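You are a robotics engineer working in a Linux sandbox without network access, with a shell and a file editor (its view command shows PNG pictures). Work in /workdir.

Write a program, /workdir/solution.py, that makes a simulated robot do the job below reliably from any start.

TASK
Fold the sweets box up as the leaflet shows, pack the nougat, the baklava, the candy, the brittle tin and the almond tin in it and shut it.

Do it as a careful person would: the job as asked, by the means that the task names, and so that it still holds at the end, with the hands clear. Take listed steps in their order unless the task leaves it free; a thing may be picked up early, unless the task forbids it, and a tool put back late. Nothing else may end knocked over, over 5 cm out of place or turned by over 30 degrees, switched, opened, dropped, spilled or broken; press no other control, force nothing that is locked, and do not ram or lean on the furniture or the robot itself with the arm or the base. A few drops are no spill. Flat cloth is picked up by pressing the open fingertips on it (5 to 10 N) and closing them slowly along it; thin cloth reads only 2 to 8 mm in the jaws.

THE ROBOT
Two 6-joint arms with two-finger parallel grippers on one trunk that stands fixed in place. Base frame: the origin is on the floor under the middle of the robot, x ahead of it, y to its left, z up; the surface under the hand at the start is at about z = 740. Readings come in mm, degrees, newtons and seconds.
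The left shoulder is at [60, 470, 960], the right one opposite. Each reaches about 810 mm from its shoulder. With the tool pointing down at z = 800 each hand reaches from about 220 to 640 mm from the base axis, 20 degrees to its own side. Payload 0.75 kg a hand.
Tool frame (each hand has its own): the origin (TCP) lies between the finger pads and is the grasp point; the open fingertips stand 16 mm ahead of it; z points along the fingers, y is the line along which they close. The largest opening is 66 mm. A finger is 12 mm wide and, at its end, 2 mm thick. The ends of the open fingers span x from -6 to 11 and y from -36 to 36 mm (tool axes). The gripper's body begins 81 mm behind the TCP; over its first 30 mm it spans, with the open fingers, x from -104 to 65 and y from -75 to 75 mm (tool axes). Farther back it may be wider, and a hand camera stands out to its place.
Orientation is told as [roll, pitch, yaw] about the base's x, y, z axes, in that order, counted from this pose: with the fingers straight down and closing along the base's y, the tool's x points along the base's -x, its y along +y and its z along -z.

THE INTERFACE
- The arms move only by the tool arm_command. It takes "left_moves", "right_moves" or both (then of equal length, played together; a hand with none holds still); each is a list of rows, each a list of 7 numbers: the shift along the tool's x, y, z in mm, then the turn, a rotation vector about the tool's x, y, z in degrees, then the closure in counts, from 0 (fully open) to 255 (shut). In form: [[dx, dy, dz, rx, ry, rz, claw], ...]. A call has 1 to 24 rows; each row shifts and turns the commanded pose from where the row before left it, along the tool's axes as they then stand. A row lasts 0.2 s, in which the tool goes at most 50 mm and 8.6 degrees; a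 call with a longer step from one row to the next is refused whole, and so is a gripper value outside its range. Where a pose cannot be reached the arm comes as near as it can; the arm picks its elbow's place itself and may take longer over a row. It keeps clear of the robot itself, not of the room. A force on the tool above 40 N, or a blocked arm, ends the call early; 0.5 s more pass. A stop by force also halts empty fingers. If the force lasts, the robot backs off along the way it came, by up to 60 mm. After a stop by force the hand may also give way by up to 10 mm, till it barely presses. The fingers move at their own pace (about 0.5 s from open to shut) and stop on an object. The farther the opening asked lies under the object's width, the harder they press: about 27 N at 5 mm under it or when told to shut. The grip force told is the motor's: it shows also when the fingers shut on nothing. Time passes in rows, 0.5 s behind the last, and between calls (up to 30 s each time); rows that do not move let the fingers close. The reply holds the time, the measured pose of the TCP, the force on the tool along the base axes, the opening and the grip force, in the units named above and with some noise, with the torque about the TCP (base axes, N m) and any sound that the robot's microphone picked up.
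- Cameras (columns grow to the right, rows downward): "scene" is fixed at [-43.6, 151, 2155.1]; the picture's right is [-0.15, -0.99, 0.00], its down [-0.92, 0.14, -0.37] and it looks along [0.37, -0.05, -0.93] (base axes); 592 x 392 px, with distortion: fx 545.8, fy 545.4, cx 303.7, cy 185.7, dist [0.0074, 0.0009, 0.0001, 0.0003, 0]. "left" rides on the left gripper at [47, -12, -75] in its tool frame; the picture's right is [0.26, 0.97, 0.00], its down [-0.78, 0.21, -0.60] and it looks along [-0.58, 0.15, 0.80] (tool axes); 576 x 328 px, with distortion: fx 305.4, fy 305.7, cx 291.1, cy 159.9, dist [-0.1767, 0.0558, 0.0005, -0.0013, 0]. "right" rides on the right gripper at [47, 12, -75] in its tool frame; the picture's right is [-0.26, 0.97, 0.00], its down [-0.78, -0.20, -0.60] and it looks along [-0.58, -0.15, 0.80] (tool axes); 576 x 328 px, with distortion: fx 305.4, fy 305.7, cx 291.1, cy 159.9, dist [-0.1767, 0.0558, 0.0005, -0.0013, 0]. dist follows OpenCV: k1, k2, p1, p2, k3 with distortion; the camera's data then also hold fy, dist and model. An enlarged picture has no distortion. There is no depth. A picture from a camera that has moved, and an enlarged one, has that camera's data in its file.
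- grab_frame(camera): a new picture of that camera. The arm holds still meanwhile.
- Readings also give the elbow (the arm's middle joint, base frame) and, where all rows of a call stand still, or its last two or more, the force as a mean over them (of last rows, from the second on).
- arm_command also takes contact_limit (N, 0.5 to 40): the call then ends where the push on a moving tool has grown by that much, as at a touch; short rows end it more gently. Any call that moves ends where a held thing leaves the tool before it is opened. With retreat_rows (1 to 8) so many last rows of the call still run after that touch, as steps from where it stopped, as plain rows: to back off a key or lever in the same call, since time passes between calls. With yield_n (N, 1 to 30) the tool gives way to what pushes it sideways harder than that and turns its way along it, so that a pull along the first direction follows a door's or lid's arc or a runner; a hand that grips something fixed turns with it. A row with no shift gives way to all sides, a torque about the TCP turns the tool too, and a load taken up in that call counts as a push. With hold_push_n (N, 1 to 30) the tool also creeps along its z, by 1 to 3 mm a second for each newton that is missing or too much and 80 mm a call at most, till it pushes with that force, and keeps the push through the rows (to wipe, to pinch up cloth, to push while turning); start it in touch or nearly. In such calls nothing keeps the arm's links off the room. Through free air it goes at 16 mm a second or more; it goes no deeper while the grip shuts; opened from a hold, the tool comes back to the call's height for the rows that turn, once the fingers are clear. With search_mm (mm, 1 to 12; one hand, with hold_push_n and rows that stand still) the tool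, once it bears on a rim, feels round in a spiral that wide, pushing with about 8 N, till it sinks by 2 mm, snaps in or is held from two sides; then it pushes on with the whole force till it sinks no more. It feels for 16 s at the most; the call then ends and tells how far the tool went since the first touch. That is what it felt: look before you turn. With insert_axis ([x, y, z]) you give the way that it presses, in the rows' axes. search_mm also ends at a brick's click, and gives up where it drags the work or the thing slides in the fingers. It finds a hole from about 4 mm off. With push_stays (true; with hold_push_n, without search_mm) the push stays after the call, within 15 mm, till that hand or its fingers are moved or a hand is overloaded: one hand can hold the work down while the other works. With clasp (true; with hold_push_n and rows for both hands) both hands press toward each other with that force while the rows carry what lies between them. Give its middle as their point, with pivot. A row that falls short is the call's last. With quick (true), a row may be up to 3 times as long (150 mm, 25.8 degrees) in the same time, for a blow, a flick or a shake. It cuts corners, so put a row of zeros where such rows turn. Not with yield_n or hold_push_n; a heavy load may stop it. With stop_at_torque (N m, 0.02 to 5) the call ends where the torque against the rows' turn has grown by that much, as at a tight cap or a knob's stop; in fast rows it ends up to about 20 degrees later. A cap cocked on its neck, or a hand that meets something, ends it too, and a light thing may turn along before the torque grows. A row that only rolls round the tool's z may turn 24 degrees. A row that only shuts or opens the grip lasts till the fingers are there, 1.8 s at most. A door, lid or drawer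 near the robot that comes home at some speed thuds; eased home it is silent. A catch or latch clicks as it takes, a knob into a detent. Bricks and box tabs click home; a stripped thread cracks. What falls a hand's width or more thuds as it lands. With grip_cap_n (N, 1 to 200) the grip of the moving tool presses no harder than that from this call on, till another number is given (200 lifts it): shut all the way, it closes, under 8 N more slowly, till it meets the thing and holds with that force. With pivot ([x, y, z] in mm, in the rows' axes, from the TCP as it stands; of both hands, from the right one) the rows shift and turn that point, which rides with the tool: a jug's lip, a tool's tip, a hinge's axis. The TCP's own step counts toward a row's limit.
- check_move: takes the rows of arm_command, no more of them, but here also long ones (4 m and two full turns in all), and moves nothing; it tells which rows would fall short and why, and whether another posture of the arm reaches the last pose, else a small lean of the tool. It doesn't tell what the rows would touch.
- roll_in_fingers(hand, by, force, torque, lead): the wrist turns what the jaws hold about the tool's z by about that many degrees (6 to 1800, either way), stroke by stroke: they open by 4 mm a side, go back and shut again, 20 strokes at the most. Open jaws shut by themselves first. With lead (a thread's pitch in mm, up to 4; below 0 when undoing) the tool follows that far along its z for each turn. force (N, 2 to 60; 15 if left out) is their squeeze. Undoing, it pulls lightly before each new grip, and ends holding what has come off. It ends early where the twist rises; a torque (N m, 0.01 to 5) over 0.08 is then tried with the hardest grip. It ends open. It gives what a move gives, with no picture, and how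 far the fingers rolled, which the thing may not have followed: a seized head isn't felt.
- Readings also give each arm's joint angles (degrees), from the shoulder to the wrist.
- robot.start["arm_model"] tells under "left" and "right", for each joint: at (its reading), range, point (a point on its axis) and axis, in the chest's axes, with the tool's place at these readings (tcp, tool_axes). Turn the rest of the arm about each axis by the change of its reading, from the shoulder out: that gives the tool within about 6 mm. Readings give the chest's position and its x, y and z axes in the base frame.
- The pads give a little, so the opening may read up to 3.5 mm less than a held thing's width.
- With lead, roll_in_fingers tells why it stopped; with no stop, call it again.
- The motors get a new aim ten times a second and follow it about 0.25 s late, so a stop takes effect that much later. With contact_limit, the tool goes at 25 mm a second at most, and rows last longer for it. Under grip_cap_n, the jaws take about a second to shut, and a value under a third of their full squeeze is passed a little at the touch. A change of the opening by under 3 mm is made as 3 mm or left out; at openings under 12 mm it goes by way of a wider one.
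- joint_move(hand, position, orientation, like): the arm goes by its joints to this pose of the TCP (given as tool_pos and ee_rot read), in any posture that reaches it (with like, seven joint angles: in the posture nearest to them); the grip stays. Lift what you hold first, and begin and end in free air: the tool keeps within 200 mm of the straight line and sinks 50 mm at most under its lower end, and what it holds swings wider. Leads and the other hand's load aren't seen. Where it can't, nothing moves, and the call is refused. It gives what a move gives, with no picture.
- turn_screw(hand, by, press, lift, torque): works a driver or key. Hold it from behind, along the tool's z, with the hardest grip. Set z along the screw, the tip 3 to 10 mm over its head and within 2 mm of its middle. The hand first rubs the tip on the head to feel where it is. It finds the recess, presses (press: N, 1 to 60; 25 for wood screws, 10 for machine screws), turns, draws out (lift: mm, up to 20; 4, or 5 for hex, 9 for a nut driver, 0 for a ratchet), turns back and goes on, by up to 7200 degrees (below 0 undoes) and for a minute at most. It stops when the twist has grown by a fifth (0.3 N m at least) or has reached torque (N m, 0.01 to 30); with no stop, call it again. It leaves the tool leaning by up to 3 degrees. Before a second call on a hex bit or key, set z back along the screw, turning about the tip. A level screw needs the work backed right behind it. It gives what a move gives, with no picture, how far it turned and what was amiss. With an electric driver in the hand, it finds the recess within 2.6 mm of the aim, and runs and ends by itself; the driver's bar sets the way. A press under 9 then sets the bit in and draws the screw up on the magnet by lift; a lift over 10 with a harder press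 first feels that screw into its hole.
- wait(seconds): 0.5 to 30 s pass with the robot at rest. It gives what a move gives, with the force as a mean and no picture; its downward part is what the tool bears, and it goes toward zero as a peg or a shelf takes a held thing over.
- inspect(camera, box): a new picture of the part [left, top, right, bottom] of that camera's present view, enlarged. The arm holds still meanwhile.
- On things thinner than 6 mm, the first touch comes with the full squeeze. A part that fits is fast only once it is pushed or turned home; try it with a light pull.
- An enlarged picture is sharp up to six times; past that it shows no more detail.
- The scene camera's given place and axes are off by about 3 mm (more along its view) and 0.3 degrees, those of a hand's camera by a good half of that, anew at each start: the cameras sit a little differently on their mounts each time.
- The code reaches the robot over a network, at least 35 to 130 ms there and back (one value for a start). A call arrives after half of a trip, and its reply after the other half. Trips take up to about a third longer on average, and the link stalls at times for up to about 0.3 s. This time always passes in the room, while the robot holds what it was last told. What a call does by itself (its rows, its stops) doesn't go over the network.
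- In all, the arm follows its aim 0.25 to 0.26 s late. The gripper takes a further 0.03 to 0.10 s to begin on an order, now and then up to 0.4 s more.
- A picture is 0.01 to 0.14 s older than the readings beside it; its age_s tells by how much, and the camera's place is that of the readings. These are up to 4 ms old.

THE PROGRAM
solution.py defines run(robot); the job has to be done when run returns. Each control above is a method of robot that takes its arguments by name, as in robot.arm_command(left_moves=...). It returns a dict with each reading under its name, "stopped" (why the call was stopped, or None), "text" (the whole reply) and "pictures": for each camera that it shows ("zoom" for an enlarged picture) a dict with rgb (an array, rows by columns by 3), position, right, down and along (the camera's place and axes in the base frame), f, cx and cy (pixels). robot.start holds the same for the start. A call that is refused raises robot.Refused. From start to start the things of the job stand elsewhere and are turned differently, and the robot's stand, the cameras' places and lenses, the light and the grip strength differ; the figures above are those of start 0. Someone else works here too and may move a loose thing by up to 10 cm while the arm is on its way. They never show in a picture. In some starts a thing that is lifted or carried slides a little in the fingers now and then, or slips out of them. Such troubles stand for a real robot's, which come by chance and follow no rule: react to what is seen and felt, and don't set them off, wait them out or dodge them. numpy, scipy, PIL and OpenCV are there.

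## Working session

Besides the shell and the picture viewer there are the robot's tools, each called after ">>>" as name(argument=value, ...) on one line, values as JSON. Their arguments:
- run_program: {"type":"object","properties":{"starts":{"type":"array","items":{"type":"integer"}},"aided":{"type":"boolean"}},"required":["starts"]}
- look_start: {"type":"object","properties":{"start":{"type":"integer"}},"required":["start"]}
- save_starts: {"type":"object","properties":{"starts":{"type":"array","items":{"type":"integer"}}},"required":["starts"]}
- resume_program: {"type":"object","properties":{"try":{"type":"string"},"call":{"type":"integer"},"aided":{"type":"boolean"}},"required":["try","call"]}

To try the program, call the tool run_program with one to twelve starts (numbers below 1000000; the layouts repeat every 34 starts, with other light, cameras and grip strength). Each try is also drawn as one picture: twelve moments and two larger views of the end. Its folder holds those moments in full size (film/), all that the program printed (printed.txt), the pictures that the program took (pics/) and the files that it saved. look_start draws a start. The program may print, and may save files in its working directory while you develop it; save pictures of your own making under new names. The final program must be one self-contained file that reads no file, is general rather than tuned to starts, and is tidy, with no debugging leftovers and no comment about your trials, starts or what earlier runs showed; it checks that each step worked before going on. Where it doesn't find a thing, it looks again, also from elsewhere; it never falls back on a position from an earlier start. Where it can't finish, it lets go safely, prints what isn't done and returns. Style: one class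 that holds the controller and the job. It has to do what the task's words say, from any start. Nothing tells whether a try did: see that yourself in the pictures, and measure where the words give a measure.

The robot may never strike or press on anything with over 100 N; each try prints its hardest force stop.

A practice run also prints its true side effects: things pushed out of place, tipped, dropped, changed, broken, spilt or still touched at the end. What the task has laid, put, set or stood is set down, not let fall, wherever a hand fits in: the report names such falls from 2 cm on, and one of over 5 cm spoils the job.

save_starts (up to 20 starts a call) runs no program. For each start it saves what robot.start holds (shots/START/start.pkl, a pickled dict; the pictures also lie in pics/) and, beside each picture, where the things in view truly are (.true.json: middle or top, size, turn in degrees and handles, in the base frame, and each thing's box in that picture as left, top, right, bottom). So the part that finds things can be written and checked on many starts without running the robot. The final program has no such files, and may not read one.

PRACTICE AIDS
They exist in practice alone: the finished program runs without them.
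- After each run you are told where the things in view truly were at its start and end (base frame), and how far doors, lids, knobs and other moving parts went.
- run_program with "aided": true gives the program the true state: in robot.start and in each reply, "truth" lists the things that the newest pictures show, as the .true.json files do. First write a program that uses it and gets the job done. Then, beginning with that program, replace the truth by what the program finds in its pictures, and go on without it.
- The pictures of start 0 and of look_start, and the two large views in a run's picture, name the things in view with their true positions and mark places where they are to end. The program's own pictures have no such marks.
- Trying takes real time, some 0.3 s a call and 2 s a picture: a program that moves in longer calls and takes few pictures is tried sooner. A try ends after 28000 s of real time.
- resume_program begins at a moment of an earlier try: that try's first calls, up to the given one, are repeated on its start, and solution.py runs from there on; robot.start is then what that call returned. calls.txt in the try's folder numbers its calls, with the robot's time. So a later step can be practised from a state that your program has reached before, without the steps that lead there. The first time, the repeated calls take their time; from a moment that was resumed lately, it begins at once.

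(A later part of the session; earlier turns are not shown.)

```bash
cd /workdir && cat dev/ctl.py
```

```text
class BoxFolder:
    """The controller of both arms and the job that it does."""

    def __init__(self, robot):
        self.robot = robot
        self.reply = robot.start
        self.command = {h: self.read_pose(h) for h in HANDS}
        self.claw = {h: 0 for h in HANDS}
        self.mount = {h: inverse(self.read_pose(h)) @ given_camera(robot.start["pictures"][h]) for h in HANDS}
        self.errors = {"left": np.zeros(18), "right": np.zeros(18), "scene": np.zeros(6)}
        self.bias = {h: np.zeros(6) for h in HANDS}
        self.goal = {h: self.pose(h) for h in HANDS}
        self.push = {h: np.zeros(3) for h in HANDS}
        self.place = np.zeros(3)
        self.folds = {}
        self.edges = cut_edges(5)

    # ------------------------------------------------------------------ the arms

    def call(self, control, **arguments):
        reply = getattr(self.robot, control)(**arguments)
        if "left_tool_pos" in reply:
            self.reply = reply
        return reply

    def read_pose(self, hand):
        R = Rotation.from_euler("xyz", self.reply[hand + "_ee_rot"], degrees=True).as_matrix()
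        return frame(R @ DOWN, self.reply[hand + "_tool_pos"])

    def motors(self, hand):
        return arm_angles(hand, self.read_pose(hand))

    def stand(self, hand, errors):
        """How the arm's foot truly stands against its drawing."""
        R = spin(errors[9:12])
        return frame(R, SHOULDER[hand] - R @ SHOULDER[hand] + errors[6:9])

    def tcp_at(self, hand, q, errors):
        return self.stand(hand, errors) @ arm_chain(hand, q + errors[:6])[0]

    def pose(self, hand):
        """True pose of the point between the fingertips."""
        return self.tcp_at(hand, self.motors(hand), self.errors[hand]) @ frame(p=TIP)

    def solve(self, hand, M):
        """Motor angles that truly put the point between the fingertips at M."""
        errors = self.errors[hand]
        return arm_angles(hand, inverse(self.stand(hand, errors)) @ M @ frame(p=-TIP)) - errors[:6]

    def margin(self, hand, M):
        """Degrees that the nearest joint has left to its limit at M."""
        q = self.solve(hand, M)
        return min((q - JOINT_LOW).min(), (JOINT_HIGH - q).min())

    def aim_for(self, hand, q, sense, force):
        """Commanded pose under which the soft joints come to q while the fingertips push with force."""
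        weight, load = joint_loads(hand, q, force)
        return arm_chain(hand, q - SAG * weight + PLAY * sense + load / SERVO + self.bias[hand])[0]

    def rows_along(self, hand, path):
        """Rows for a path of (true pose, opening, force), with sag and friction made up for."""
        command, rows = self.command[hand], []
        q_before = self.solve(hand, self.goal[hand]) if np.any(path[0][2]) else self.motors(hand)
        sense = np.zeros(6)
        for M, opening, force in path:
            q = self.solve(hand, M)
            step = q - q_before
            if (q < JOINT_LOW - 4).any() or (q > JOINT_HIGH + 2).any() or abs(step).max() > 90:
                raise Failed(f"the {hand} hand cannot reach where it has to go {q} {q_before}")
            sense = np.where(abs(step) > 1e-6, np.clip(step / 0.05, -1, 1), sense)
            target = self.aim_for(hand, q, sense, force)
            D = inverse(command) @ target
            shift, rotation = D[:3, 3], spin_of(D[:3, :3])
            part = min(1.0, 49.5 / (np.linalg.norm(shift) + 1e-9), 8.55 / (np.linalg.norm(rotation) + 1e-9))
            rows.append([*(part * shift).tolist(), *(part * rotation).tolist(), round(255 * (1 - opening / OPEN))])
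            command, q_before = command @ frame(spin(part * rotation), part * shift), q
        return rows

    def follow(self, grip=None, **paths):
        """Play the hands' paths together."""
        length = max(map(len, paths.values()))
        rows = {h: self.rows_along(h, path + path[-1:] * (length - len(path))) for h, path in paths.items()}
        for h, path in paths.items():
            self.goal[h], self.claw[h], self.push[h] = path[-1][0], rows[h][-1][6], path[-1][2]
        for first in range(0, length, 24):
            reply = self.call("arm_command", **{h + "_moves": rows[h][first:first + 24] for h in rows},
                              **({"grip_cap_n": grip} if grip else {}))
            if reply["stopped"] or "out of reach" in reply["text"]:
                print("stopped:", reply["stopped"] or [line for line in reply["text"].split("\n") if "reach" in line])
                for h in rows:
                    self.command[h] = self.aim_for(h, self.motors(h), np.zeros(6), (0, 0, 0))
                    self.goal[h], self.push[h] = self.pose(h), np.zeros(3)
                return False
            for h in rows:
                for row in rows[h][first:first + 24]:
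                    self.command[h] = self.command[h] @ frame(spin(row[3:6]), row[:3])
        return True

    def opening(self, hand):
        return OPEN * (1 - self.claw[hand] / 255)

    def line(self, hand, poses, step=20.0, opening=None, force=(0, 0, 0), start=None):
        """A path through the poses in straight pieces, in rows of at most step mm."""
        path, A = [], self.goal[hand] if start is None else start
        opening = self.opening(hand) if opening is None else opening
        for B in poses:
            D = inverse(A) @ B
            count = int(max(np.linalg.norm(D[:3, 3]) / step, np.linalg.norm(spin_of(D[:3, :3])) / min(7, step))) + 1
            path += [(blend(A, B, (i + 1) / count), opening, force) for i in range(count)]
            A = B
        return path

    def move(self, hand, *poses, rest=0, grip=None, **how):
        path = self.line(hand, poses or [self.goal[hand]], **how)
        return self.follow(grip, **{hand: path + path[-1:] * rest})

    def settle(self, hand, within=1.0, tries=3):
        """Work off what friction has left of the error, in free air."""
        for _ in range(tries):
            if np.linalg.norm(self.pose(hand)[:3, 3] - self.goal[hand][:3, 3]) < within:
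                return
            miss = self.solve(hand, self.goal[hand]) - self.motors(hand)
            self.follow(**{hand: [(self.goal[hand], self.opening(hand), (0, 0, 0))]})
            left = self.solve(hand, self.goal[hand]) - self.motors(hand)
            self.bias[hand] += np.clip(0.7 * left, -0.3, 0.3) * (abs(miss) > 0.03)

    def swing(self, hand, M, opening=None, floor=TABLE + 110):
        """A path to M by the joints, with the fingertips over floor except at its two ends."""
        A, path = self.goal[hand], []
        ends = [frame(p=UP * max(0, floor - X[2, 3])) @ X for X in (A, M)]
        q0, q1 = (self.solve(hand, X) for X in ends)
        poses = []
        for t in np.linspace(0, 1, 61):
            X = self.tcp_at(hand, q0 + t * (q1 - q0), self.errors[hand]) @ frame(p=TIP)
            poses.append(frame(p=UP * max(0, floor - X[2, 3])) @ X)
        poses = [A] + poses + [M]
        steps = [inverse(X) @ Y for X, Y in zip(poses, poses[1:])]
        cost = np.r_[0, np.cumsum([1e-6 + max(np.linalg.norm(D[:3, 3]) / 36, np.linalg.norm(spin_of(D[:3, :3])) / 7.5)
                                   for D in steps])]
        for s in np.linspace(0, cost[-1], int(cost[-1]) + 2)[1:]:
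            i = min(np.searchsorted(cost, s) - 1, len(steps) - 1)
            X = blend(poses[i], poses[i + 1], (s - cost[i]) / (cost[i + 1] - cost[i]))
            path.append((X, self.opening(hand) if opening is None else opening, (0, 0, 0)))
        return path

    def travel(self, hand, M, **how):
        return self.follow(**{hand: self.swing(hand, M, **how)})

    def home(self, hand):
        return frame(lean(-35 * SIDE[hand], 0), (340, 290 * SIDE[hand], 930))

    def anchor(self, hand):
        """Make the commanded pose known by a move to a pose given outright."""
        M = self.read_pose(hand)
        M = frame(M[:3, :3], M[:3, 3] + 10 * UP)
        angles = Rotation.from_matrix(M[:3, :3] @ DOWN).as_euler("xyz", degrees=True)
        self.call("joint_move", hand=hand, position=M[:3, 3].tolist(), orientation=angles.tolist(),
                  like=self.reply[hand + "_joint angles"])
        self.command[hand], self.goal[hand] = M, self.pose(hand)

    # ------------------------------------------------------------------ the cameras

    def view_of(self, name, picture):
        """A picture with the motor angles under which it was taken."""
        view = dict(picture, name=name, rgb=np.asarray(picture["rgb"]), given=given_camera(picture))
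        if name in HANDS:
            view["q"] = arm_angles(name, view["given"] @ inverse(self.mount[name]))
        colour = cv2.GaussianBlur(view["rgb"].astype(np.float32), (0, 0), 0.7)
        view["red"], view["blue"] = colour[..., 0], colour[..., 2]
        return view

    def look(self, name, box=None):
        if box is None:
            return self.view_of(name, self.call("grab_frame", camera=name)["pictures"][name])
        return self.view_of(name, self.call("inspect", camera=name, box=box)["pictures"]["zoom"])

    def camera(self, view, errors=None):
        """True pose of the camera of a view."""
        name = view["name"]
        errors = self.errors[name] if errors is None else errors
        seat = view["given"] if name == "scene" else self.tcp_at(name, view["q"], errors) @ self.mount[name]
        return seat @ frame(spin(errors[-3:]), errors[-6:-3])

    def box(self, place=None):
        x, y, yaw = self.place if place is None else place
        return frame(turn(2, yaw), (x, y, TABLE))

    @staticmethod
    def card_and_table(view):
        """How much each pixel looks like pale card, and like the brown table."""
        ratio = view["blue"] / (view["red"] + 1)
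        return (np.clip((ratio - 0.58) * 8, 0, 1) * np.clip((view["red"] - 60) / 40, 0, 1),
                np.clip((0.68 - ratio) * 8, 0, 1) * np.clip((view["red"] - 30) / 25, 0, 1))

    def flat_edges(self, place=None):
        B = self.box(place)
        return carry(B, [e[1] for e in self.edges]), np.array([e[2] for e in self.edges]) @ B[:3, :3].T

    def find_rim(self, view, camera, points, normals, reach):
        """Where card meets table near the projected points: which were found, their pixels and normals."""
        pixels, seen = project(view, camera, points)
        tangent = project(view, camera, points + np.cross(normals, UP))[0] - pixels
        across = tangent[:, ::-1] * [-1, 1] / (np.linalg.norm(tangent, axis=1, keepdims=True) + 1e-9)
        across *= np.sign((across * (project(view, camera, points + normals)[0] - pixels)).sum(1))[:, None]
        offsets = np.arange(-reach - 3, reach + 3.1, 0.5)
        line = pixels[:, None] + offsets[:, None] * across[:, None]
        blue, red = sample(view["blue"], line), sample(view["red"], line)
        drop = blue[:, 4:-8] - blue[:, 8:-4]
        likely = (red[:, 12:] > 35) & (blue[:, 12:] < 0.72 * red[:, 12:]) & (blue[:, :-12] > 0.66 * red[:, :-12])
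        i, k = np.arange(len(points)), (drop * likely)[:, 1:-1].argmax(1) + 1
        a, b, c = drop[i, k - 1], drop[i, k], drop[i, k + 1]
        offset = offsets[6:-6][k] + 0.5 * np.clip(0.5 * (a - c) / np.minimum(a - 2 * b + c, -1e-3), -1, 1)
        found = seen & likely[i, k] & (b > 0.15 * blue[i, k])
        return found, (pixels + offset[:, None] * across)[found], across[found]

    def match_blank(self, view, spread):
        """Pixels of the flat blank's rim in a view whose camera may be turned by up to spread degrees."""
        points, normals = self.flat_edges()
        camera = self.camera(view)
        card, table = (cv2.GaussianBlur(m, (0, 0), 2) for m in self.card_and_table(view))
        pivot, grid = camera @ frame(p=(0, 0, 60)), np.linspace(-spread, spread, 2 * int(spread) + 1)

        def score(C):
            (inner, seen), (outer, _) = project(view, C, points - 4 * normals), project(view, C, points + 4 * normals)
            return (sample(card, inner) * sample(table, outer) * seen).sum()

        camera = max((pivot @ frame(spin((a, b, c))) @ inverse(pivot) @ camera
                      for a in grid for b in grid for c in grid[::2]), key=score)
        for reach in (12, 8, 5, 3, 3):
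            found, pixels, across = self.find_rim(view, camera, points, normals, reach)
            if found.sum() < 25:
                return None

            def misfit(x):
                at = project(view, camera @ frame(spin(x[3:]), x[:3]), points[found])[0]
                return np.r_[((at - pixels) * across).sum(1), x[:3] / 30, x[3:] / 5]

            fit = least_squares(misfit, np.zeros(6), loss="cauchy", f_scale=reach / 6)
            camera = camera @ frame(spin(fit.x[3:]), fit.x[:3])
        close = abs(fit.fun[:-6]) < 1.2
        if close.sum() < max(25, 0.6 * len(close)):
            return None
        return view, np.flatnonzero(found)[close], pixels[close], across[close]

    def adjust(self, matches):
        """Fit the blank's place and the errors of arms and cameras to all matched views."""
        arm = np.r_[1.0, 0.7, 0.7, 3, 1, 2.5, 3, 3, 3, 0.5, 0.5, 0.2, 1, 1, 2.5, 0.2, 0.2, 0.2]
        scale = np.r_[arm, arm, 3, 3, 5, 0.3, 0.3, 0.3, 300, 300, 300]
        place, rim = self.place.copy(), np.array([e[1] for e in self.edges])

        def unpack(x):
            x = x * scale
            return {"left": x[:18], "right": x[18:36], "scene": x[36:42]}, place + x[42:]

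        def misfit(x):
            errors, at = unpack(x)
            parts = [x]
            for view, index, pixels, across in matches:
                seen = project(view, self.camera(view, errors[view["name"]]), carry(self.box(at), rim[index]))[0]
                parts.append(((seen - pixels) * across).sum(1) / 1.5)
            return np.concatenate(parts)

        start = np.r_[self.errors["left"], self.errors["right"], self.errors["scene"], 0, 0, 0] / scale
        fit = least_squares(misfit, start, x_scale="jac", max_nfev=15)
        self.errors, self.place = unpack(fit.x)
        return 1.5 * np.sqrt(np.mean(fit.fun[len(start):] ** 2))

    def search_blank(self, views):
        """The blank's place from views of the table: the best match of its rim and its face."""
        cell = 4.0
        xs, ys = np.arange(-150, 1000, cell), np.arange(-600, 600, cell)
        ground = np.stack([*np.meshgrid(xs, ys, indexing="ij"), np.full((len(xs), len(ys)), TABLE + CARD)], -1)
        card, table = np.zeros((2,) + ground.shape[:2], np.float32)
        for view in views:
            pixels, seen = project(view, self.camera(view), ground)
            weight = seen * (1.0 if view["name"] == "scene" else 0.35)
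            for total, mask in zip((card, table), self.card_and_table(view)):
                total += sample(mask, pixels) * weight
        rim = np.array([e[1][:2] + 8 * e[2][:2] for e in self.edges])
        best, half = (-np.inf, None), 90
        for yaw in range(-180, 180, 3):
            R = turn(2, yaw)[:2, :2]
            face, ring = np.zeros((2, 2 * half + 1, 2 * half + 1), np.float32)
            for panel in PANELS.values():
                cv2.fillPoly(face, [np.int32(np.round(np.array(panel[3]) @ R.T / cell + half))[:, ::-1]], 1.0)
            for i, j in np.int32(np.round(rim @ R.T / cell + half)):
                cv2.circle(ring, (int(j), int(i)), 2, 1.0, -1)
            ring *= 1 - face
            score = (cv2.matchTemplate(card - 1.5 * table, face / face.sum(), cv2.TM_CCORR)
                     + cv2.matchTemplate(table - 0.5 * card, ring / ring.sum(), cv2.TM_CCORR))
            i, j = np.unravel_index(score.argmax(), score.shape)
            best = max(best, (score[i, j], (xs[i + half], ys[j + half], yaw)))
        return np.array(best[1], float), best[0]

    def viewpoint(self, hand, target, distance, R):
        """Pose of the fingertips with orientation R from which the camera faces target."""
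        mount = self.mount[hand]
        at = target - R @ mount[:3, :3] @ unit((0, -0.1, 1)) * distance
        return frame(R, at - R @ (mount[:3, 3] - TIP))

    def survey_poses(self, hand, count=6):
        """Poses that see much of the blank's rim and differ widely in every joint."""
        points, _ = self.flat_edges()
        picture = self.robot.start["pictures"][hand]
        free = cv2.erode(np.uint8(self.finger_mask(hand) == 0), np.ones((9, 9), np.uint8)).astype(np.float32)
        random, options = np.random.default_rng(0), []
        for _ in range(1500):
            R = lean(-60 * SIDE[hand] + random.uniform(-90, 90), random.uniform(0, 35), random.uniform(-180, 180))
            target = carry(self.box(), (random.uniform(-100, 100), random.uniform(-150, 280), 0))
            M = self.viewpoint(hand, target, random.uniform(220, 340), R)
            x, y, z = M[:3, 3]
            if z < TABLE + 75 or not 290 < x < 500 or y * SIDE[hand] < -60 or self.margin(hand, M) < 12:
                continue
            pixels, seen = project(picture, M @ frame(p=-TIP) @ self.mount[hand], points)
            options.append(((sample(free, pixels) * seen).sum(), self.solve(hand, M), M))
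        options = sorted(options, key=lambda o: -o[0])[:max(count, len(options) // 2)]
        chosen, scale = options[:1], np.array([15, 12, 20, 20, 20, 110])
        while len(chosen) < min(count, len(options)):
            chosen.append(max(options, key=lambda o: o[0] * min(np.linalg.norm((o[1] - c[1]) / scale) for c in chosen)))
        return [c[2] for c in sorted(chosen, key=lambda c: -c[1][5])]

    def finger_mask(self, hand):
        """Where the open fingers stand in a hand's picture."""
        return np.uint8(np.asarray(self.robot.start["pictures"][hand]["rgb"]).max(2) < 70)

    def calibrate(self):
        """Find the blank, then learn from views of it how arms and cameras truly stand."""
        views = [self.view_of(name, picture) for name, picture in self.robot.start["pictures"].items()]
        for hand in HANDS:
            self.anchor(hand)
        self.follow(**{h: self.swing(h, self.home(h)) for h in HANDS})
        views.append(self.look("scene"))
        self.place, score = self.search_blank(views)
        print("blank", self.place, score)
        matches = [m for m in [self.match_blank(views[-1], 0)] if m]
        if matches:
            self.adjust(matches)
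        for hand in HANDS:
            for M in self.survey_poses(hand):
                path = self.swing(hand, M, floor=TABLE + 75)
                self.follow(**{hand: path + path[-1:] * 2})
                known = sum(m[0]["name"] == hand for m in matches)
                match = self.match_blank(self.look(hand), 6 if known < 2 else 2)
                if match:
                    matches.append(match)
                    print(hand, len(match[1]), self.adjust(matches), self.place)
            self.travel(hand, self.home(hand))
```

```bash
cd /workdir && cat dev/job.py dev/job2.py
```

```text
    # ------------------------------------------------------------------ the card

    def width(self, hand):
        return self.reply[hand + "_gripper_width"]

    def handed(self, hand, poses):
        """+1 or -1: whether the poses suit the wrist better as they are or with the fingers swapped."""
        def merit(s):
            rolls = np.array([self.solve(hand, M @ frame(np.diag([s, s, 1])))[5] for M in poses])
            return min(25, 170 - abs(rolls).max()) - np.ptp(rolls) / 10 - abs(rolls[0] - self.motors(hand)[5]) / 30

        return max((1, -1), key=merit)

    def drag(self, hand, at, place):
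        """Slide the blank to a place, with both open fingertips pressed on it at a point."""
        options = [[self.box(p) @ frame(lean(heading, tilt), (*at, CARD)) for p in (self.place, place)]
                   for heading in range(0, 360, 15) for tilt in (0, 15, 30)]
        A, B = max(options, key=lambda g: min(25, *(self.margin(hand, M) for M in g)) - 30 * (1 + g[0][2, 2])
                   - 0.03 * abs(self.solve(hand, g[0])[5] - self.motors(hand)[5]))
        self.travel(hand, frame(p=15 * UP) @ A, opening=OPEN)
        self.move(hand, A, step=4)
        self.move(hand, B, step=8, force=(0, 0, -6), rest=2)
        self.move(hand, frame(p=20 * UP) @ B, step=10)

    def crease(self, name, along):
        """Frame of a crease on the table: x runs out over the flat panel, y along the crease."""
        _, point, axis, _ = PANELS[name]
        axis = np.r_[axis, 0.0]
        return self.box() @ frame(np.c_[np.cross(UP, axis), -axis, UP], np.r_[point, 0] + along * abs(axis))

    def pinch_pose(self, C, tilt, finger, x, z, angle, width):
        """Pose with the inner fingertip at x, z by a crease, rolled inward by angle."""
        R = turn(1, -angle) @ turn(0, tilt) @ axes(-UP, (finger, 0, 0))
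        return C @ frame(R, (x, 0, z + 4.5 * abs(sin(tilt)))) @ frame(p=(0, finger * width / 2, 0))

    def pinch(self, name, height, middle, roll=42, grip=16, press=18):
        """Start a fold: one fingertip pins the crease, the other takes the edge, and the hand rolls inward."""
        width = height * cos(self.folds.get(name, 0)) + 2.5
        level, wide = -np.degrees(np.arctan2(2.6, width)), width + 5
        panels = self.standing(self.folds, [name] + [n for n in PANELS if PANELS[n][0] == name])

        def merit(option):
            hand, along, tilt, finger = option
            poses = [self.pinch_pose(self.crease(name, middle + along), tilt, finger, -2, z, a, width)
                     for z, a in ((60, 0), (CARD, 0), (CARD, roll / 2), (CARD, roll))]
            slack = self.slack(hand, poses, (0, 0, -press))
            room = min(self.room(hand_balls(hand, M, wide), panels) for M in poses) if slack > 0 else 0
            return min(2 * slack, room, 16) - abs(tilt) / 4 - abs(along) / 15 + slack / 20

        hand, along, tilt, finger = best = max(product(HANDS, (-25, 0, 25), (-30, -20, -10, 0, 10, 20, 30), (1, -1)), key=merit)
        print('pinch', name, best, round(merit(best), 1))
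        C = self.crease(name, middle + along)
        pose = partial(self.pinch_pose, C, tilt, finger)
        self.travel(hand, pose(-2, 25, level, wide), opening=wide)
        self.move(hand, pose(-2, 9, level, wide), step=8)
        self.settle(hand)
        touch = pose(-2, CARD + 1, level, wide)
        self.follow(**{hand: self.line(hand, [touch], step=4) + [(pose(-2, CARD, level, wide), wide, (0, 0, -0.6 * press, 0))]})
        self.move(hand, pose(-2, CARD, level, width), force=(0, 0, -press, -0.4 * finger * width), opening=0, grip=grip, rest=6)
        width = self.width(hand)
        x = carry(inverse(C) @ self.pose(hand), (0, -finger * width / 2, 0))[0]
        self.rep(f'shut x {x:.1f} g {self.reply[hand+"_finger_force"]}', hand)
        self.goal[hand] = pose(x, CARD, level, width)
        self.move(hand, pose(x, CARD, level + roll, width), force=(0, 0, -press, -finger * width / 2), step=5, rest=1)
        self.rep(f'roll {np.degrees(np.arccos(-self.pose(hand)[2,2])):.1f}', hand)
        self.call("wait", seconds=7)
        wide = min(OPEN, self.width(hand) + 18)
        self.move(hand, pose(x, CARD, level + roll - 7, wide), force=(0, 0, -press / 3, -finger * wide / 2), opening=wide, rest=1)
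        self.move(hand, pose(x - 2, CARD + 6, level + roll / 3, OPEN), pose(x - 2, CARD + 60, level + roll / 3, OPEN), opening=OPEN, grip=200)

    # ------------------------------------------------------------------ planning

    def standing(self, folds, skip=()):
        """The panels that are off the table, as (map from the base frame, low corner, high corner)."""
        found = []
        for name, F in panel_frames(folds).items():
            outline = np.array(PANELS[name][3], float)
            if name not in skip and carry(F, np.c_[outline, 0 * outline[:, 0]])[:, 2].max() > 4:
                found.append((inverse(self.box() @ F), np.r_[outline.min(0), 0], np.r_[outline.max(0), CARD]))
        return found

    def room(self, balls, panels, touching=()):
        """Least gap from a hand to table, trunk and panels; the fingers may touch the last named."""
        centre, radius, depth = balls[:, :3], balls[:, 3], balls[:, 4]
        weight = np.maximum(1, 70 / (depth + 20))
        gaps = [(centre[:, 2] - radius - TABLE - CARD)[depth > 40],
                (np.hypot(np.maximum(centre[:, 0] - 165, 0), np.maximum(825 - centre[:, 2], 0)) - radius)[depth < 200]]
        for group, part in ((panels, depth > 0), (touching, depth > 70)):
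            for F, low, high in group:
                p = carry(F, centre)
                gaps.append(((np.linalg.norm(p - np.clip(p, low, high), axis=1) - radius) * weight)[part])
        return min(gap.min() for gap in gaps)

    def slack(self, hand, poses, forces):
        """Degrees that the nearest joint has left along poses at which the fingertips push with forces."""
        q = np.array([self.solve(hand, M) for M in poses])
        if abs(np.diff(q, axis=0, prepend=q[:1])).max() > 100 or (q > JOINT_HIGH).any() or (q < JOINT_LOW).any():
            return -1.0
        q = np.r_[q, q + [joint_loads(hand, *pair)[1] / SERVO for pair in zip(q, np.broadcast_to(forces, (len(q), 3)))]]
        return min(((q - JOINT_LOW) * (1, 1, 1, 1, 0.4, 0.5)).min(), ((JOINT_HIGH - q) * (1, 1, 1, 1, 1, 0.5)).min())

    def holds(self, hand, spots, scenes, force):
        """Ways to press both fingertips on the card at one of the spots, as (merit, pose, opening, balls), best first."""
        found = []
        for spot, worth in spots:
            for heading in range(-110, 31, 20):
                for tilt in (0, 15, 25, 35, 45):
                    for roll in (0, 180):
                        R = lean(heading * SIDE[hand], tilt, roll)
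                        M = frame(R, carry(self.box(), spot)) @ frame(p=(4.5 * np.sign(R[2, 0]) * (tilt > 0), 0, 0))
                        slack = self.slack(hand, [M], force)
                        if slack > 2:
                            for opening in (OPEN, 40) if spot[2] == CARD else (0,):
                                balls = hand_balls(hand, M, opening)
                                room = min(self.room(balls[balls[:, 4] > 15], scene) for scene in scenes)
                                found.append((min(slack * 2, room, 18), worth - tilt / 15 + opening / 15, M, opening, balls))
        return sorted(found, key=lambda o: -o[0] - o[1])

    def pair(self, works, holds):
        """The way to work and the way to hold that suit each other best."""
        best = (-np.inf, None, None)
        for work in works:
            for hold in holds:
                if min(work[0], hold[0]) + work[1] + hold[1] > best[0]:
                    room = min(work[0], hold[0], room_between(work[-1], hold[-1]) - 10)
                    best = max(best, (room + work[1] + hold[1], work, hold, room), key=lambda b: b[0])
        return best

    # ------------------------------------------------------------------ two hands

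    def back_off(self, M, distance):
        return frame(p=distance * unit(UP - M[:3, 2])) @ M

    def press_down(self, hand, M, opening, force):
        """Put both fingertips on the card and keep them pressed."""
        self.travel(hand, self.back_off(M, 65), opening=opening)
        self.move(hand, frame(p=6 * UP) @ M, step=12)
        self.settle(hand)
        self.follow(**{hand: self.line(hand, [M], step=3) + [(M, opening, (0, 0, -6))]})
        self.goal[hand] = M = self.pose(hand)
        self.follow(**{hand: [(M, opening, np.multiply(force, k)) for k in (0.6, 0.85, 1)]})
        self.rep('press', hand)
        short = -force[2] - self.reply[hand + "_contact_force"][2]
        if abs(short) > 3:
            self.follow(**{hand: [(M, opening, force - 0.8 * short * UP)]})

    def let_up(self, hand):
        M, push = self.goal[hand], np.array(self.push[hand], float)
        path = [(M, self.opening(hand), push * k) for k in (0.6, 0.3, 0)]
        self.follow(**{hand: path + self.line(hand, [frame(p=8 * UP) @ M, self.back_off(M, 70)], step=15)})

    def plan(self, courses, marks, spots, moving):
        """Choose among (hand, worth, course) and among the spots to hold the card at."""
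        family = set(moving) | {n for n in PANELS if PANELS[n][0] in moving}
        others, best = self.standing(self.folds, family), (-np.inf, None)
        own = [self.standing({**self.folds, **courses[0][2](u).folds}, set(PANELS) - family) for u in marks]
        for hand in {c[0] for c in courses}:
            works = []
            for _, worth, course in (c for c in courses if c[0] == hand):
                steps = [course(u) for u in marks]
                slack = self.slack(hand, [s.pose for s in steps], [1.5 * s.force for s in steps])
                if slack > 2:
                    balls = [hand_balls(hand, step.pose, step.opening) for step in steps]
                    room = min(self.room(b, others, o) for b, o in zip(balls, own))
                    works.append((min(2 * slack, room, 18), worth, hand, course, np.vstack(balls)))
            holds = self.holds(OTHER[hand], spots, [others + o for o in own], (0, 0, -21))
            best = max(best, self.pair(sorted(works, key=lambda o: -o[0] - o[1]), holds), key=lambda b: b[0])
        if best[1] is None or best[3] < 0:
            raise Failed(f"no room for both hands at the {moving[0]}")
        _, work, hold, room = best
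        print('plan', moving, round(room, 1), np.round(work[:2], 1), work[2], [a for a in work[3].args if np.ndim(a) == 0] if 0 else work[3](marks[0]).pose[:3, 2], np.round(hold[:2], 1), carry(inverse(self.box()), hold[2][:3, 3]), hold[2][:3, 2], hold[3])
        return work[2], work[3], hold[2], hold[3]

    def engage(self, hand, step, hold, spread, opening=0):
        """Hold the card down with the other hand and bring the working one to its first step."""
        push = unit(step.force * (1, 1, 0))
        wide = frame(p=-push * (3 if opening else 7)) @ step.pose
        self.travel(hand, self.back_off(wide, 120), opening=max(opening, step.opening))
        self.press_down(OTHER[hand], hold, spread, -2 * push - 21 * UP)
        self.move(hand, self.back_off(wide, 55 if opening else 25), step=20)
        self.move(hand, wide, step=8)
        self.settle(hand, 1.5)
        self.move(hand, step.pose, step=4, opening=step.opening)

    def play(self, hand, steps, gain=1.0):
        return self.follow(**{hand: [(s.pose, s.opening, (*(gain * s.force), s.finger * s.opening / 2)) for s in steps]})

    def steer(self, hand, course, start, goal, stride=12):
        """Push along a course, by as much force as it takes to keep up; tells how far it got, and the gain."""
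        marks = np.arange(start, goal + 20.0)
        track = np.array([carry(s.pose, (0, s.finger * s.opening / 2, 0)) for s in map(course, marks)])
        at, gain, finger = start, 1.0, course(start).finger
        while at < goal - 1 and gain < 2.6:
            aim = min(goal + 1, at + stride)
            if not self.play(hand, [course((at + aim) / 2), course(aim)], gain):
                break
            tip = carry(self.pose(hand), (0, finger * self.width(hand) / 2, 0))
            miss = np.linalg.norm(track - tip, axis=1)
            at = marks[miss.argmin()]
            gain = max(0.4, gain + 0.04 * (aim - at))
            self.say(f'aim {aim:.0f} got {at:.0f} off {miss.min():.1f} gain {gain:.2f}', hand)
            if miss.min() > 9:
                break
        self.rep(f'got {at:.0f} off {miss.min():.1f} gain {gain:.2f}', hand)
        return at, gain

    def ease(self, hand, course, at, gain, spring=17):
        """Let a bent panel spring back gently, and take the hand off."""
        rest = 0.65 * (at - spring)
        self.folds.update(course(rest).folds)
        self.follow(**{hand: [(s.pose, s.opening, (*(max(0, 0.7 * gain * (u - rest) / (at - rest)) * s.force), 0))
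                              for u in np.linspace(at, rest - 6, 10) for s in [course(u)]]})
        self.rep('eased', hand)
        self.move(hand, opening=self.opening(hand) + 12)
        self.move(hand, self.goal[hand] @ frame(p=(0, 0, -45)), self.back_off(self.goal[hand], 85), step=15)

    def bend_step(self, name, height, torque, C, out, tilt, finger, angle):
        """One finger's inner face behind a panel that stands at angle."""
        along, normal = np.array([cos(angle), 0, sin(angle)]), np.array([sin(angle), 0, -cos(angle)])
        out = np.interp(angle, (40, 100), (out, min(out, 5)))
        up = along if angle > 84 - out else np.array([sin(out + 6), 0, cos(out + 6)])
        tip = height * along + CARD / 2 * (normal + UP) - BITE * up
        tip[2] = max(tip[2], 4 + 4.5 * abs(sin(tilt)))
        opening = np.interp(angle, (30, 90), (36, 22))
        R = turn(1, out) @ turn(0, tilt) @ axes(-UP, (finger, 0, 0))
        lever = np.interp(angle, (75, 90), (height, height - BITE))
        rise = np.interp(angle, (15, 60, 90, 160), (35, 5, 0, -70))
        force = C[:3, :3] @ np.array([-cos(rise), 0, sin(rise)]) * torque / lever / sin(angle + rise)
        return Step(C @ frame(R, tip) @ frame(p=(0, -finger * opening / 2, 0)), opening, force, finger, {name: angle})

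    def bend(self, name, height, middle, goal, torque=220, dwell=0):
        """Fold a half raised panel over to goal while the other hand holds the card down."""
        start = self.folds[name]
        courses = [(hand, out / 4 - abs(tilt) / 10, partial(self.bend_step, name, height, torque, self.crease(name, middle + a), out, tilt, finger))
                   for hand in HANDS for a in (-15, 15) for out in (12, 20, 28) for tilt in (-40, -30, -15, 0, 15, 30, 40) for finger in (1, -1)]
        C = inverse(self.box()) @ self.crease(name, middle)
        spots = [(carry(C, (-d, a, CARD)).round(3), -d / 12 - abs(a) / 25) for d in (85, 110) for a in (-45, 0, 45)]
        hand, course, *hold = self.plan(courses, np.linspace(start, goal, 5), spots, [name])
        self.engage(hand, course(start), *hold)
        at, gain = self.steer(hand, course, start, goal)
        if dwell:
            self.call("wait", seconds=dwell)
        self.ease(hand, course, at, gain)
        self.let_up(OTHER[hand])
        self.rep('free', hand)

    def ear_step(self, name, tilted, finger, angle):
        """One finger's inner face low behind an ear that has turned by angle."""
        end = np.sign(PANELS[name][1][1])
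        F = self.box() @ panel_frames({**self.folds, name: angle})[name]
        inward = unit(F[:3, 2] * (1, 1, 0))
        facing = turn(2, name[1] * end * np.interp(angle, (0, 150), (8, -12))) @ inward
        R = axes(tilted[:, 2], -finger * facing)
        tip = carry(F, (94.5 * name[1], np.interp(angle, (60, 140), (128, 133)) * end, -0.5))
        tip[2] = TABLE + np.interp(angle, (30, 150), (17, 10))
        opening = np.interp(angle, (120, 150), (9, 5)) + 38 * max(0, tilted[:, 2] @ inward)
        return Step(frame(R, tip) @ frame(p=(0, -finger * opening / 2, 0)), opening, 1.5 * inward, finger, {name: angle})

    def tuck(self, name, goal, dwell=8):
        """Turn an ear inward."""
        start, inward = self.folds.get(name, 0), -name[1] * self.box()[:3, 0]
        away = -np.sign(PANELS[name][1][1])
        courses = [(hand, -tilt / 4 + 40 * min(0, R[:, 2] @ inward, R[:, 2] @ unit(inward + away * self.box()[:3, 1])),
                    partial(self.ear_step, name, R, finger))
                   for hand in HANDS for heading, tilt in [(0, 0), *product((-60, -90, -120), (8, 16, 24))]
                   for R in [lean(heading * SIDE[hand], tilt)] for finger in (1, -1)]
        spots = [((0, d, CARD), -d / 12) for d in (10, 30)] if away > 0 else [((0, -80, 53.5), 0)]
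        hand, course, *hold = self.plan(courses, np.linspace(start, goal, 5), spots, [name])
        self.engage(hand, course(start), *hold, opening=26)
        at, gain = self.steer(hand, course, start, goal, 18)
        self.call("wait", seconds=dwell)
        self.rep("dwelt", hand)
        self.ease(hand, course, at, gain)
        self.let_up(OTHER[hand])
        self.rep('free', hand)

    def roll_step(self, set_angle, along, tilt, finger, angle):
        """The fingers behind the front wall, its rim and the inner wall, which have turned by angle in all."""
        folds = {"front": np.clip(angle - set_angle, 0, 90), "rim": np.clip(angle - set_angle - 90, 0, 90)}
        folds["inner"] = angle - folds["front"] - folds["rim"]
        C = self.crease("front", along)
        F = inverse(C) @ self.box() @ panel_frames(folds)["inner"]
        tip = carry(F, (along, -141 - np.interp(angle, (120, 180), (36, 31)), np.interp(angle, (90, 180, 220), (-3, -1, 0))))
        out = np.interp(angle, (20, 60, 180, 270), (32, 38, 38, 0))
        if angle < 60:
            edge = carry(F, (along, -190, 0))
            tip = np.minimum(1, (60 - angle) / 20) * (edge - BITE * np.array([sin(out - 20), 0, cos(out - 20)]) - tip + (3, 0, 0)) + tip
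            tip[2] = max(tip[2], 4)
        opening = np.interp(angle, (70, 150), (0, 50)) if angle < 165 else (CARD / 2 - tip[0]) / cos(out)
        opening = max(opening, np.interp(angle, (150, 165, 180), (50, 52, 0)) * (angle > 150))
        rise = np.interp(angle, (15, 60, 105, 180, 225, 270), (45, 25, 0, -55, -40, -20))
        size = np.interp(angle, (15, 100, 115, 180, 270), (2.5, 2.5, 5, 7, 6))
        R = turn(1, out) @ turn(0, tilt) @ axes(-UP, (-finger, 0, 0))
        force = C[:3, :3] @ np.array([-cos(rise), 0, sin(rise)]) * size
        return Step(C @ frame(R, tip) @ frame(p=(0, -finger * opening / 2, 0)), opening, force, finger, folds)

    def roll_over(self):
        """Raise the front wall and roll the inner wall over the ears."""
        start = self.folds.get("inner", 0) + self.folds.get("rim", 0)
        courses = [(hand, -abs(tilt) / 5, partial(self.roll_step, start, 0, tilt, finger))
                   for hand in HANDS for tilt in (-20, -10, 0, 10, 20) for finger in (1, -1)]
        spots = [((0, d, CARD), -d / 12) for d in (20, 40)]
        hand, course, *hold = self.plan(courses, (start, 60, 105, 150, 190, 230, 270), spots, ["front", "rim"])
        self.engage(hand, course(start), *hold)
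        at, gain = self.steer(hand, course, start, 180, 12)
        self.mark('roll')
        assert at > 177
        for u in range(190, 271, 10):
            self.play(hand, [course(u - 5), course(u)])
            self.rep(f'v {u}', hand)
        self.zoom('scene', (0, -84, 30), 130)
        self.move(hand, opening=0, force=self.push[hand], rest=3)
        self.rep('shut', hand)
        self.move(hand, opening=30, rest=2)
        self.move(hand, self.back_off(self.goal[hand], 75), step=15)
        self.let_up(OTHER[hand])
        self.rep('free', hand)

    def lift_step(self, name, along, out, finger, angle):
        """The fingers on a wing of the lid, which has risen by angle."""
        folds = {"back": angle, "lid": 0}
        F = self.box() @ panel_frames({**self.folds, **folds})[name]
        R = self.box()[:3, :3] @ turn(0, 0.7 * angle - out) @ axes(-UP, (finger, 0, 0))
        return Step(frame(R, carry(F, (103 * name[1], along, CARD / 2))), 26, F[:3, 1] * angle / 35, 0, folds)

    def lift_lid(self, goal=70):
        """Take the lid by a wing and raise it, so that a hand can get behind it."""
        courses = [(hand, -abs(out - 30) / 10, partial(self.lift_step, ("wing", s), along, out, finger))
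                   for hand in HANDS for s in (1, -1) for along in (195, 215) for out in (20, 30, 40) for finger in (1, -1)]
        spots = [((x, y, CARD), y / 10) for x in (-30, 0, 30) for y in (-20, 10)]
        hand, course, *hold = self.plan(courses, np.linspace(0, goal, 4), spots, ["back", "lid"])
        first = course(0).pose
        self.travel(hand, first @ frame(p=(0, 0, -70)), opening=26)
        self.press_down(OTHER[hand], *hold, -21 * UP)
        self.move(hand, first, step=12)
        self.move(hand, opening=0, grip=12, rest=5)
        self.rep('grip', hand)
        for a in (0, goal / 2):
            self.play(hand, [course(u)._replace(opening=0) for u in np.linspace(a, a + goal / 2, 9)[1:]])
            self.rep('up', hand)
        self.call("wait", seconds=8)
        rest = 0.45 * goal
        self.play(hand, [course(u)._replace(opening=0) for u in np.linspace(goal, rest, 9)], 0)
        self.rep('down', hand)
        self.move(hand, opening=26, grip=200, rest=1)
        self.move(hand, self.goal[hand] @ frame(p=(0, 0, -50)), step=15)
        self.folds.update(back=rest, lid=0)
        self.rep('free', hand)
        self.let_up(OTHER[hand])
```

```bash
cd /workdir && cat dev/dbg.py dev/e1.py dev/off.py dev/tr.py dev/mont.py; ls runs; ls start0/pics
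```

```text
import pickle,os,time
np.set_printoptions(precision=1,suppress=True,linewidth=220)
SHORT={'left side':('side',-1),'right side':('side',1),'left front ear':('front ear',-1),'right front ear':('front ear',1),'left back ear':('back ear',-1),'right back ear':('back ear',1),'left lid wing':('wing',-1),'right lid wing':('wing',1),'front wall':'front','wall top':'rim','inner wall':'inner','back wall':'back','lid':'lid','lid flap':'flap'}
_print=print
def print(*a):
    with open('o.txt','a') as f: _print(*a,file=f)
class Dev(BoxFolder):
    def __init__(s,robot,state=None):
        s.log=[];s.tr={};s.ncall=0
        if state:
            s.__dict__.update(pickle.load(open('/workdir/runs/'+state,'rb')));s.robot=robot;s.log=[];s.fresh={}
            if 'left_tool_pos' in robot.start: s.reply=robot.start
        else: BoxFolder.__init__(s,robot)
        s.note(robot.start)
    def note(s,r):
        s.now={t['name']:t for t in r.get('truth') or []};s.tr.update(s.now);s.fresh={**getattr(s,'fresh',{}),**s.angles()}
    def call(s,control,**k):
        r=BoxFolder.call(s,control,**k);s.ncall+=1;s.note(r)
        s.log.append((control,k,{a:b for a,b in r.items() if a!='pictures'},{h:s.goal[h].copy() for h in HANDS},s.place.copy(),dict(s.folds)))
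        return r
    def mark(s,name):
        pickle.dump({k:v for k,v in s.__dict__.items() if k not in('robot','log')},open(name+'.pkl','wb'));print('MARK',name,'call',s.ncall,'t',s.reply['clock'])
    def angles(s):
        return {SHORT[n[11:]]:t['now'] for n,t in s.now.items() if 'now' in t}
    def rep(s,tag,h=None):
        b=s.tr.get('sweets box',{});o=''
        if h: o=f"tip {carry(inverse(s.box()),s.pose(h)[:3,3])} e {s.box()[:3,:3].T@(s.pose(h)[:3,3]-s.goal[h][:3,3])} F {s.box()[:3,:3].T@s.reply[h+'_contact_force']} w {s.reply[h+'_gripper_width']}"
        nm=lambda k:k if isinstance(k,str) else k[0].replace('front ','f').replace('back ','b')+'+-'[k[1]<0]
        snd=[l for l in s.reply['text'].split('\n') if 'sound' in l or 'hear' in l or 'click' in l]
        print(s.ncall,tag,o,'|',*[int(v) for v in b.get('centre',[])],b.get('yaw'),b.get('tilt') or '',' '.join(f'{nm(k)}={v:.1f}' for k,v in s.angles().items() if abs(v)>.6),*snd)
    def say(s,*a):
        global print
        p=print
        def print(*a):
            with open('v.txt','a') as f: _print(*a,file=f)
        s.rep(*a);print=p
    def finish(s):
        pickle.dump(s.log,open('log.pkl','wb'));s.mark('end')
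    def zoom(s,cam,p,half):
        pic=s.pics[cam] if hasattr(s,'pics') else None
        v=dict(pic,name=cam)
        C=given_camera(pic) if cam=='scene' else s.pose(cam)@frame(p=-TIP)@s.mount[cam]
        u=project(v,C,carry(s.box(),p))[0];w=half*pic['f']/np.linalg.norm(carry(s.box(),p)-C[:3,3]);H,W=pic['rgb'].shape[:2]
        w=min(w,W/2-1);hh=w*H/W;u=np.clip(u,[w,hh],[W-w,H-hh])
        return s.look(cam,[int(u[0]-w),int(u[1]-hh),int(u[0]+w),int(u[1]+hh)])
def run(robot):
    s=Dev(robot,STATE)
    if not STATE: s.pics=robot.start['pictures']
    try: exp(s)
    except Exception:
        import traceback;print(traceback.format_exc()[-700:])
    finally: s.finish()
PIV={'front':(0,-84),'rim':(0,-134),'inner':(0,-140.8),'back':(0,84),'lid':(0,134.2),'flap':(0,292.2)}
for _s in(1,-1): PIV.update({('side',_s):(84*_s,0),('front ear',_s):(109.7*_s,-80.8),('back ear',_s):(109.7*_s,80.8),('wing',_s):(79.6*_s,213.4)})
def truth_place(s):
    s.folds.update(s.angles());F=panel_frames(s.folds);A=[(0,0)];P=[s.now['sweets box']['centre'][:2]] if 'sweets box' in s.now else []
    if not P: A=[]
    known=s.angles()
    for n,t in s.now.items():
        if 'pivot' in t:
            k=SHORT[n[11:]];p=PANELS[k][0];ok=True
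            while p!='floor': ok&=p in known;p=PANELS[p][0]
            if ok: A.append(carry(F[PANELS[k][0]],(*PIV[k],1.5))[:2]);P.append(t['pivot'][:2])
    A=np.array(A,float);P=np.array(P,float)
    if len(A)<3: print('few truth');return
    a,p=A-A.mean(0),P-P.mean(0);yaw=np.degrees(np.arctan2((a[:,0]*p[:,1]-a[:,1]*p[:,0]).sum(),(a*p).sum()))
    s.place=np.r_[(P-A@turn(2,yaw)[:2,:2].T).mean(0),yaw]
def tipat(R,p,finger=0,w=66):
    "pose of the midpoint when the finger on side `finger` of tool y is at p"
    return frame(R,p)@frame(p=(0,-finger*w/2,0))
def fingers(s,h):
    w=s.reply[h+'_gripper_width'];return np.round([carry(inverse(s.box())@s.pose(h),(0,k*w/2,0)) for k in(-1,1)],1).tolist()
def fix(s):
    s.look('scene');s.folds.update(s.fresh);s.fresh={};truth_place(s);s.rep(f'fix {s.place}')
def homes(s): s.follow(**{h:s.swing(h,s.home(h)) for h in HANDS})
def peek(s,h,p,direction,half=None,dists=(160,200,250)):
    "look at box point p along direction (box frame)"
    best=[];panels=s.standing(s.folds);ob=hand_balls(OTHER[h],s.pose(OTHER[h]),s.width(OTHER[h]))
    for heading in range(0,360,20):
        for tilt in (0,15,30,45,60):
            for roll in range(0,360,45):
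                R=lean(heading,tilt,roll);d=s.box()[:3,:3].T@R@s.mount[h][:3,2]
                for dist in dists: best.append((d@unit(direction)-dist/1500,dist,R))
    for m,dist,R in sorted(best,key=lambda o:-o[0]):
        M=s.viewpoint(h,carry(s.box(),p),dist,R)
        if s.margin(h,M)>8 and M[2,3]>TABLE+30:
            b=hand_balls(h,M,66)
            if min(room_between(b,ob),s.room(b,panels))>18: break
    print('peek',round(m+dist/1500,2),dist)
    s.travel(h,M,opening=66,floor=TABLE+130)
    return s.zoom(h,p,half) if half else s.look(h)
STATE='044_start11/wings.pkl'
def exp(s):
    s.lift_lid()
    homes(s);fix(s);print(s.tr['sweets box lid'])
    s.zoom('scene',(0,100,60),260)
# offline: load a marked state without a robot
import sys,time
exec(open('/workdir/solution.py').read())
print=_print
def load(f):
    s=Dev.__new__(Dev);s.__dict__.update(pickle.load(open('/workdir/runs/'+f,'rb')));return s
exec(open('/workdir/dev/off.py').read())
import glob
d=sorted(glob.glob('/workdir/runs/*'))[-1] if sys.argv[1]=='-' else '/workdir/runs/'+sys.argv[1]
log=pickle.load(open(d+'/log.pkl','rb'));s=load(d.split('/')[-1]+'/end.pkl');n0=s.ncall-len(log)
for i,(c,k,r,goal,place,folds) in enumerate(log):
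    n=n0+i+1
    if int(sys.argv[2])<=n<=int(sys.argv[3]) and 'left_tool_pos' in r:
        s.reply=r;s.goal=goal;s.place=place;s.note(r);s.ncall=n
        for h in HANDS:
            if h+'_moves' in k: s.rep(f"{r['clock']} {h[0]}{len(k[h+'_moves'])} z{(s.box()[:3,:3].T@s.pose(h)[:3,2]*10).round()}",h)
import sys,glob
from PIL import Image,ImageDraw
def mont(files,cols=3,scale=1.0,out='/workdir/pics/m.png'):
    ims=[(f if not isinstance(f,str) else Image.open(f).convert('RGB')) for f in files]
    W=int(max(m.width for m in ims)*scale);H=int(max(m.height for m in ims)*scale)
    o=Image.new('RGB',(W*cols,H*((len(ims)+cols-1)//cols)))
    for i,(m,f) in enumerate(zip(ims,files)):
        m=m.resize((int(m.width*scale),int(m.height*scale)),Image.LANCZOS)
        if isinstance(f,str): ImageDraw.Draw(m).text((3,3),f.split('/')[-1],fill=(0,255,255))
        o.paste(m,((i%cols)*W,(i//cols)*H))
    o.save(out)
if __name__=='__main__':
    mont(sys.argv[3:],int(sys.argv[1]),float(sys.argv[2]))
002_start1
003_start0
005_start0
006_start0
007_start0
008_start0
008_start11
009_start11
010_start11
011_start11
012_start11
013_start11
014_start11
015_start11
016_start11
017_start11
018_start11
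019_start11
020_start11
021_start11
022_start11
023_start11
024_start11
025_start11
026_start11
027_start11
028_start11
029_start11
030_start11
031_start11
032_start11
033_start11
034_start11
035_start11
036_start11
037_start11
038_start11
039_start11
040_start11
041_start11
042_start11
043_start11
044_start11
045_start11
000_left.json
000_left.png
000_right.json
000_right.png
000_scene.json
000_scene.png
```

View /workdir/start0/pics/000_scene.png

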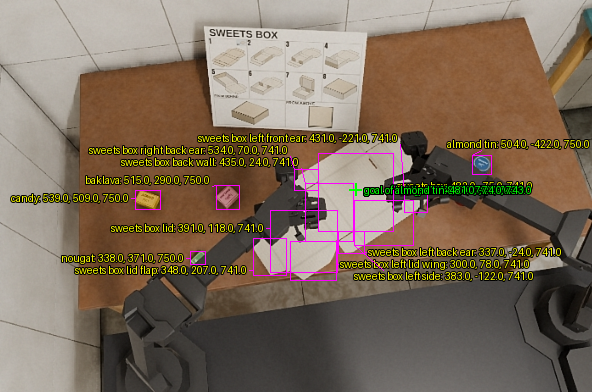

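```bash
cd /workdir && ls runs/045_start11 runs/045_start11/pics runs/045_start11/film; cat runs/045_start11/o.txt | cut -c1-400
```

```text
runs/045_start11:
calls.txt
end.pkl
film
film.png
log.pkl
o.txt
pics
printed.txt
solution.py

runs/045_start11/film:
00_732s.png
01_732s.png
02_771s.png
03_771s.png
04_809s.png
05_809s.png
06_854s.png
07_854s.png
08_855s.png
09_855s.png
10_855s.png
11_855s.png

runs/045_start11/pics:
578_scene.json
578_scene.png
599_scene.json
599_scene.png
600_zoom.json
600_zoom.png
plan ['back', 'lid'] 10.9 [10.9  0. ] left [ 0.  -0.5 -0.9] [18.   4.4] [-1.3 14.2  4.2] [-0.1  0.2 -1. ] 66.0
515 press tip [ 0.1 14.6  4.9] e [-0.  -0.3 -0.4] F [ 3.1  5.5 15.2] w 65.3 | 408 -69 741 3.0  side+=88.8 wing-=90.3 side-=88.8 inner=97.1 bear+=88.8 front=89.5 bear-=84.3 rim=82.0 flap=78.4
518 grip tip [-80.9 215.9  24.6] e [-1.5  0.9 -0.4] F [ 1.3 -2.4  0.2] w 2.1 | 408 -69 741 3.0  wing-=89.7 side+=88.8 side-=88.8 inner=97.1 bear+=88.8 front=89.5 bear-=84.3 rim=82.0
519 up tip [-80.6 181.9  91.5] e [-1.2  4.1 -4.4] F [-3.   3.7 -2. ] w 2.1 | 408 -69 741 3.0  wing-=90.3 side+=88.8 side-=88.8 inner=97.1 lid=4.5 bear+=88.8 front=89.5 bear-=84.3 rim=82.0 back=29.5
520 up tip [-80.3 108.4 132.6] e [-0.9  1.7 -0.1] F [-3.6  8.2 -3.6] w 2.1 | 408 -69 741 3.0  wing-=90.4 side+=88.8 back=67.6 side-=88.8 lid=2.4 inner=97.1 bear+=88.8 bear-=87.8 front=89.5 rim=82.0
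522 down tip [-81.1 180.2  91.8] e [-1.7 -3.2  1.8] F [ 0.7 -2.7  0.2] w 2.1 | 408 -69 741 3.0  wing-=90.0 side+=88.8 side-=88.8 inner=97.1 lid=6.9 bear+=88.8 bear-=87.5 front=89.5 rim=82.0 back=28.3
524 free tip [-78.9 189.  138.9] e [ 0.5 -1.3 -0.6] F [ 0.2 -0.3 -2.2] w 26.2 | 408 -69 741 3.0  wing-=90.0 side+=88.8 side-=88.8 inner=97.1 bear+=88.8 bear-=87.5 front=89.5 rim=82.0 back=27.2 flap=78.4
527 fix [408.  -69.2   3.5]  | 408 -69 741 3.0  flap=78.4 wing-=90.0 rim=82.0 lid=-0.8 front=89.5 inner=97.1 wing+=94.9 side-=88.8 back=27.2 side+=88.8
{'name': 'sweets box lid', 'centre': [396.0, 130.0, 800.0], 'moves': 'turns', 'axis': [1.0, 0.06, 0.0], 'pivot': [400.0, 59.0, 764.0], 'now': -0.8, 'shut_open': [90.0, 0.0]}
MARK end call 528 t 854.4
```

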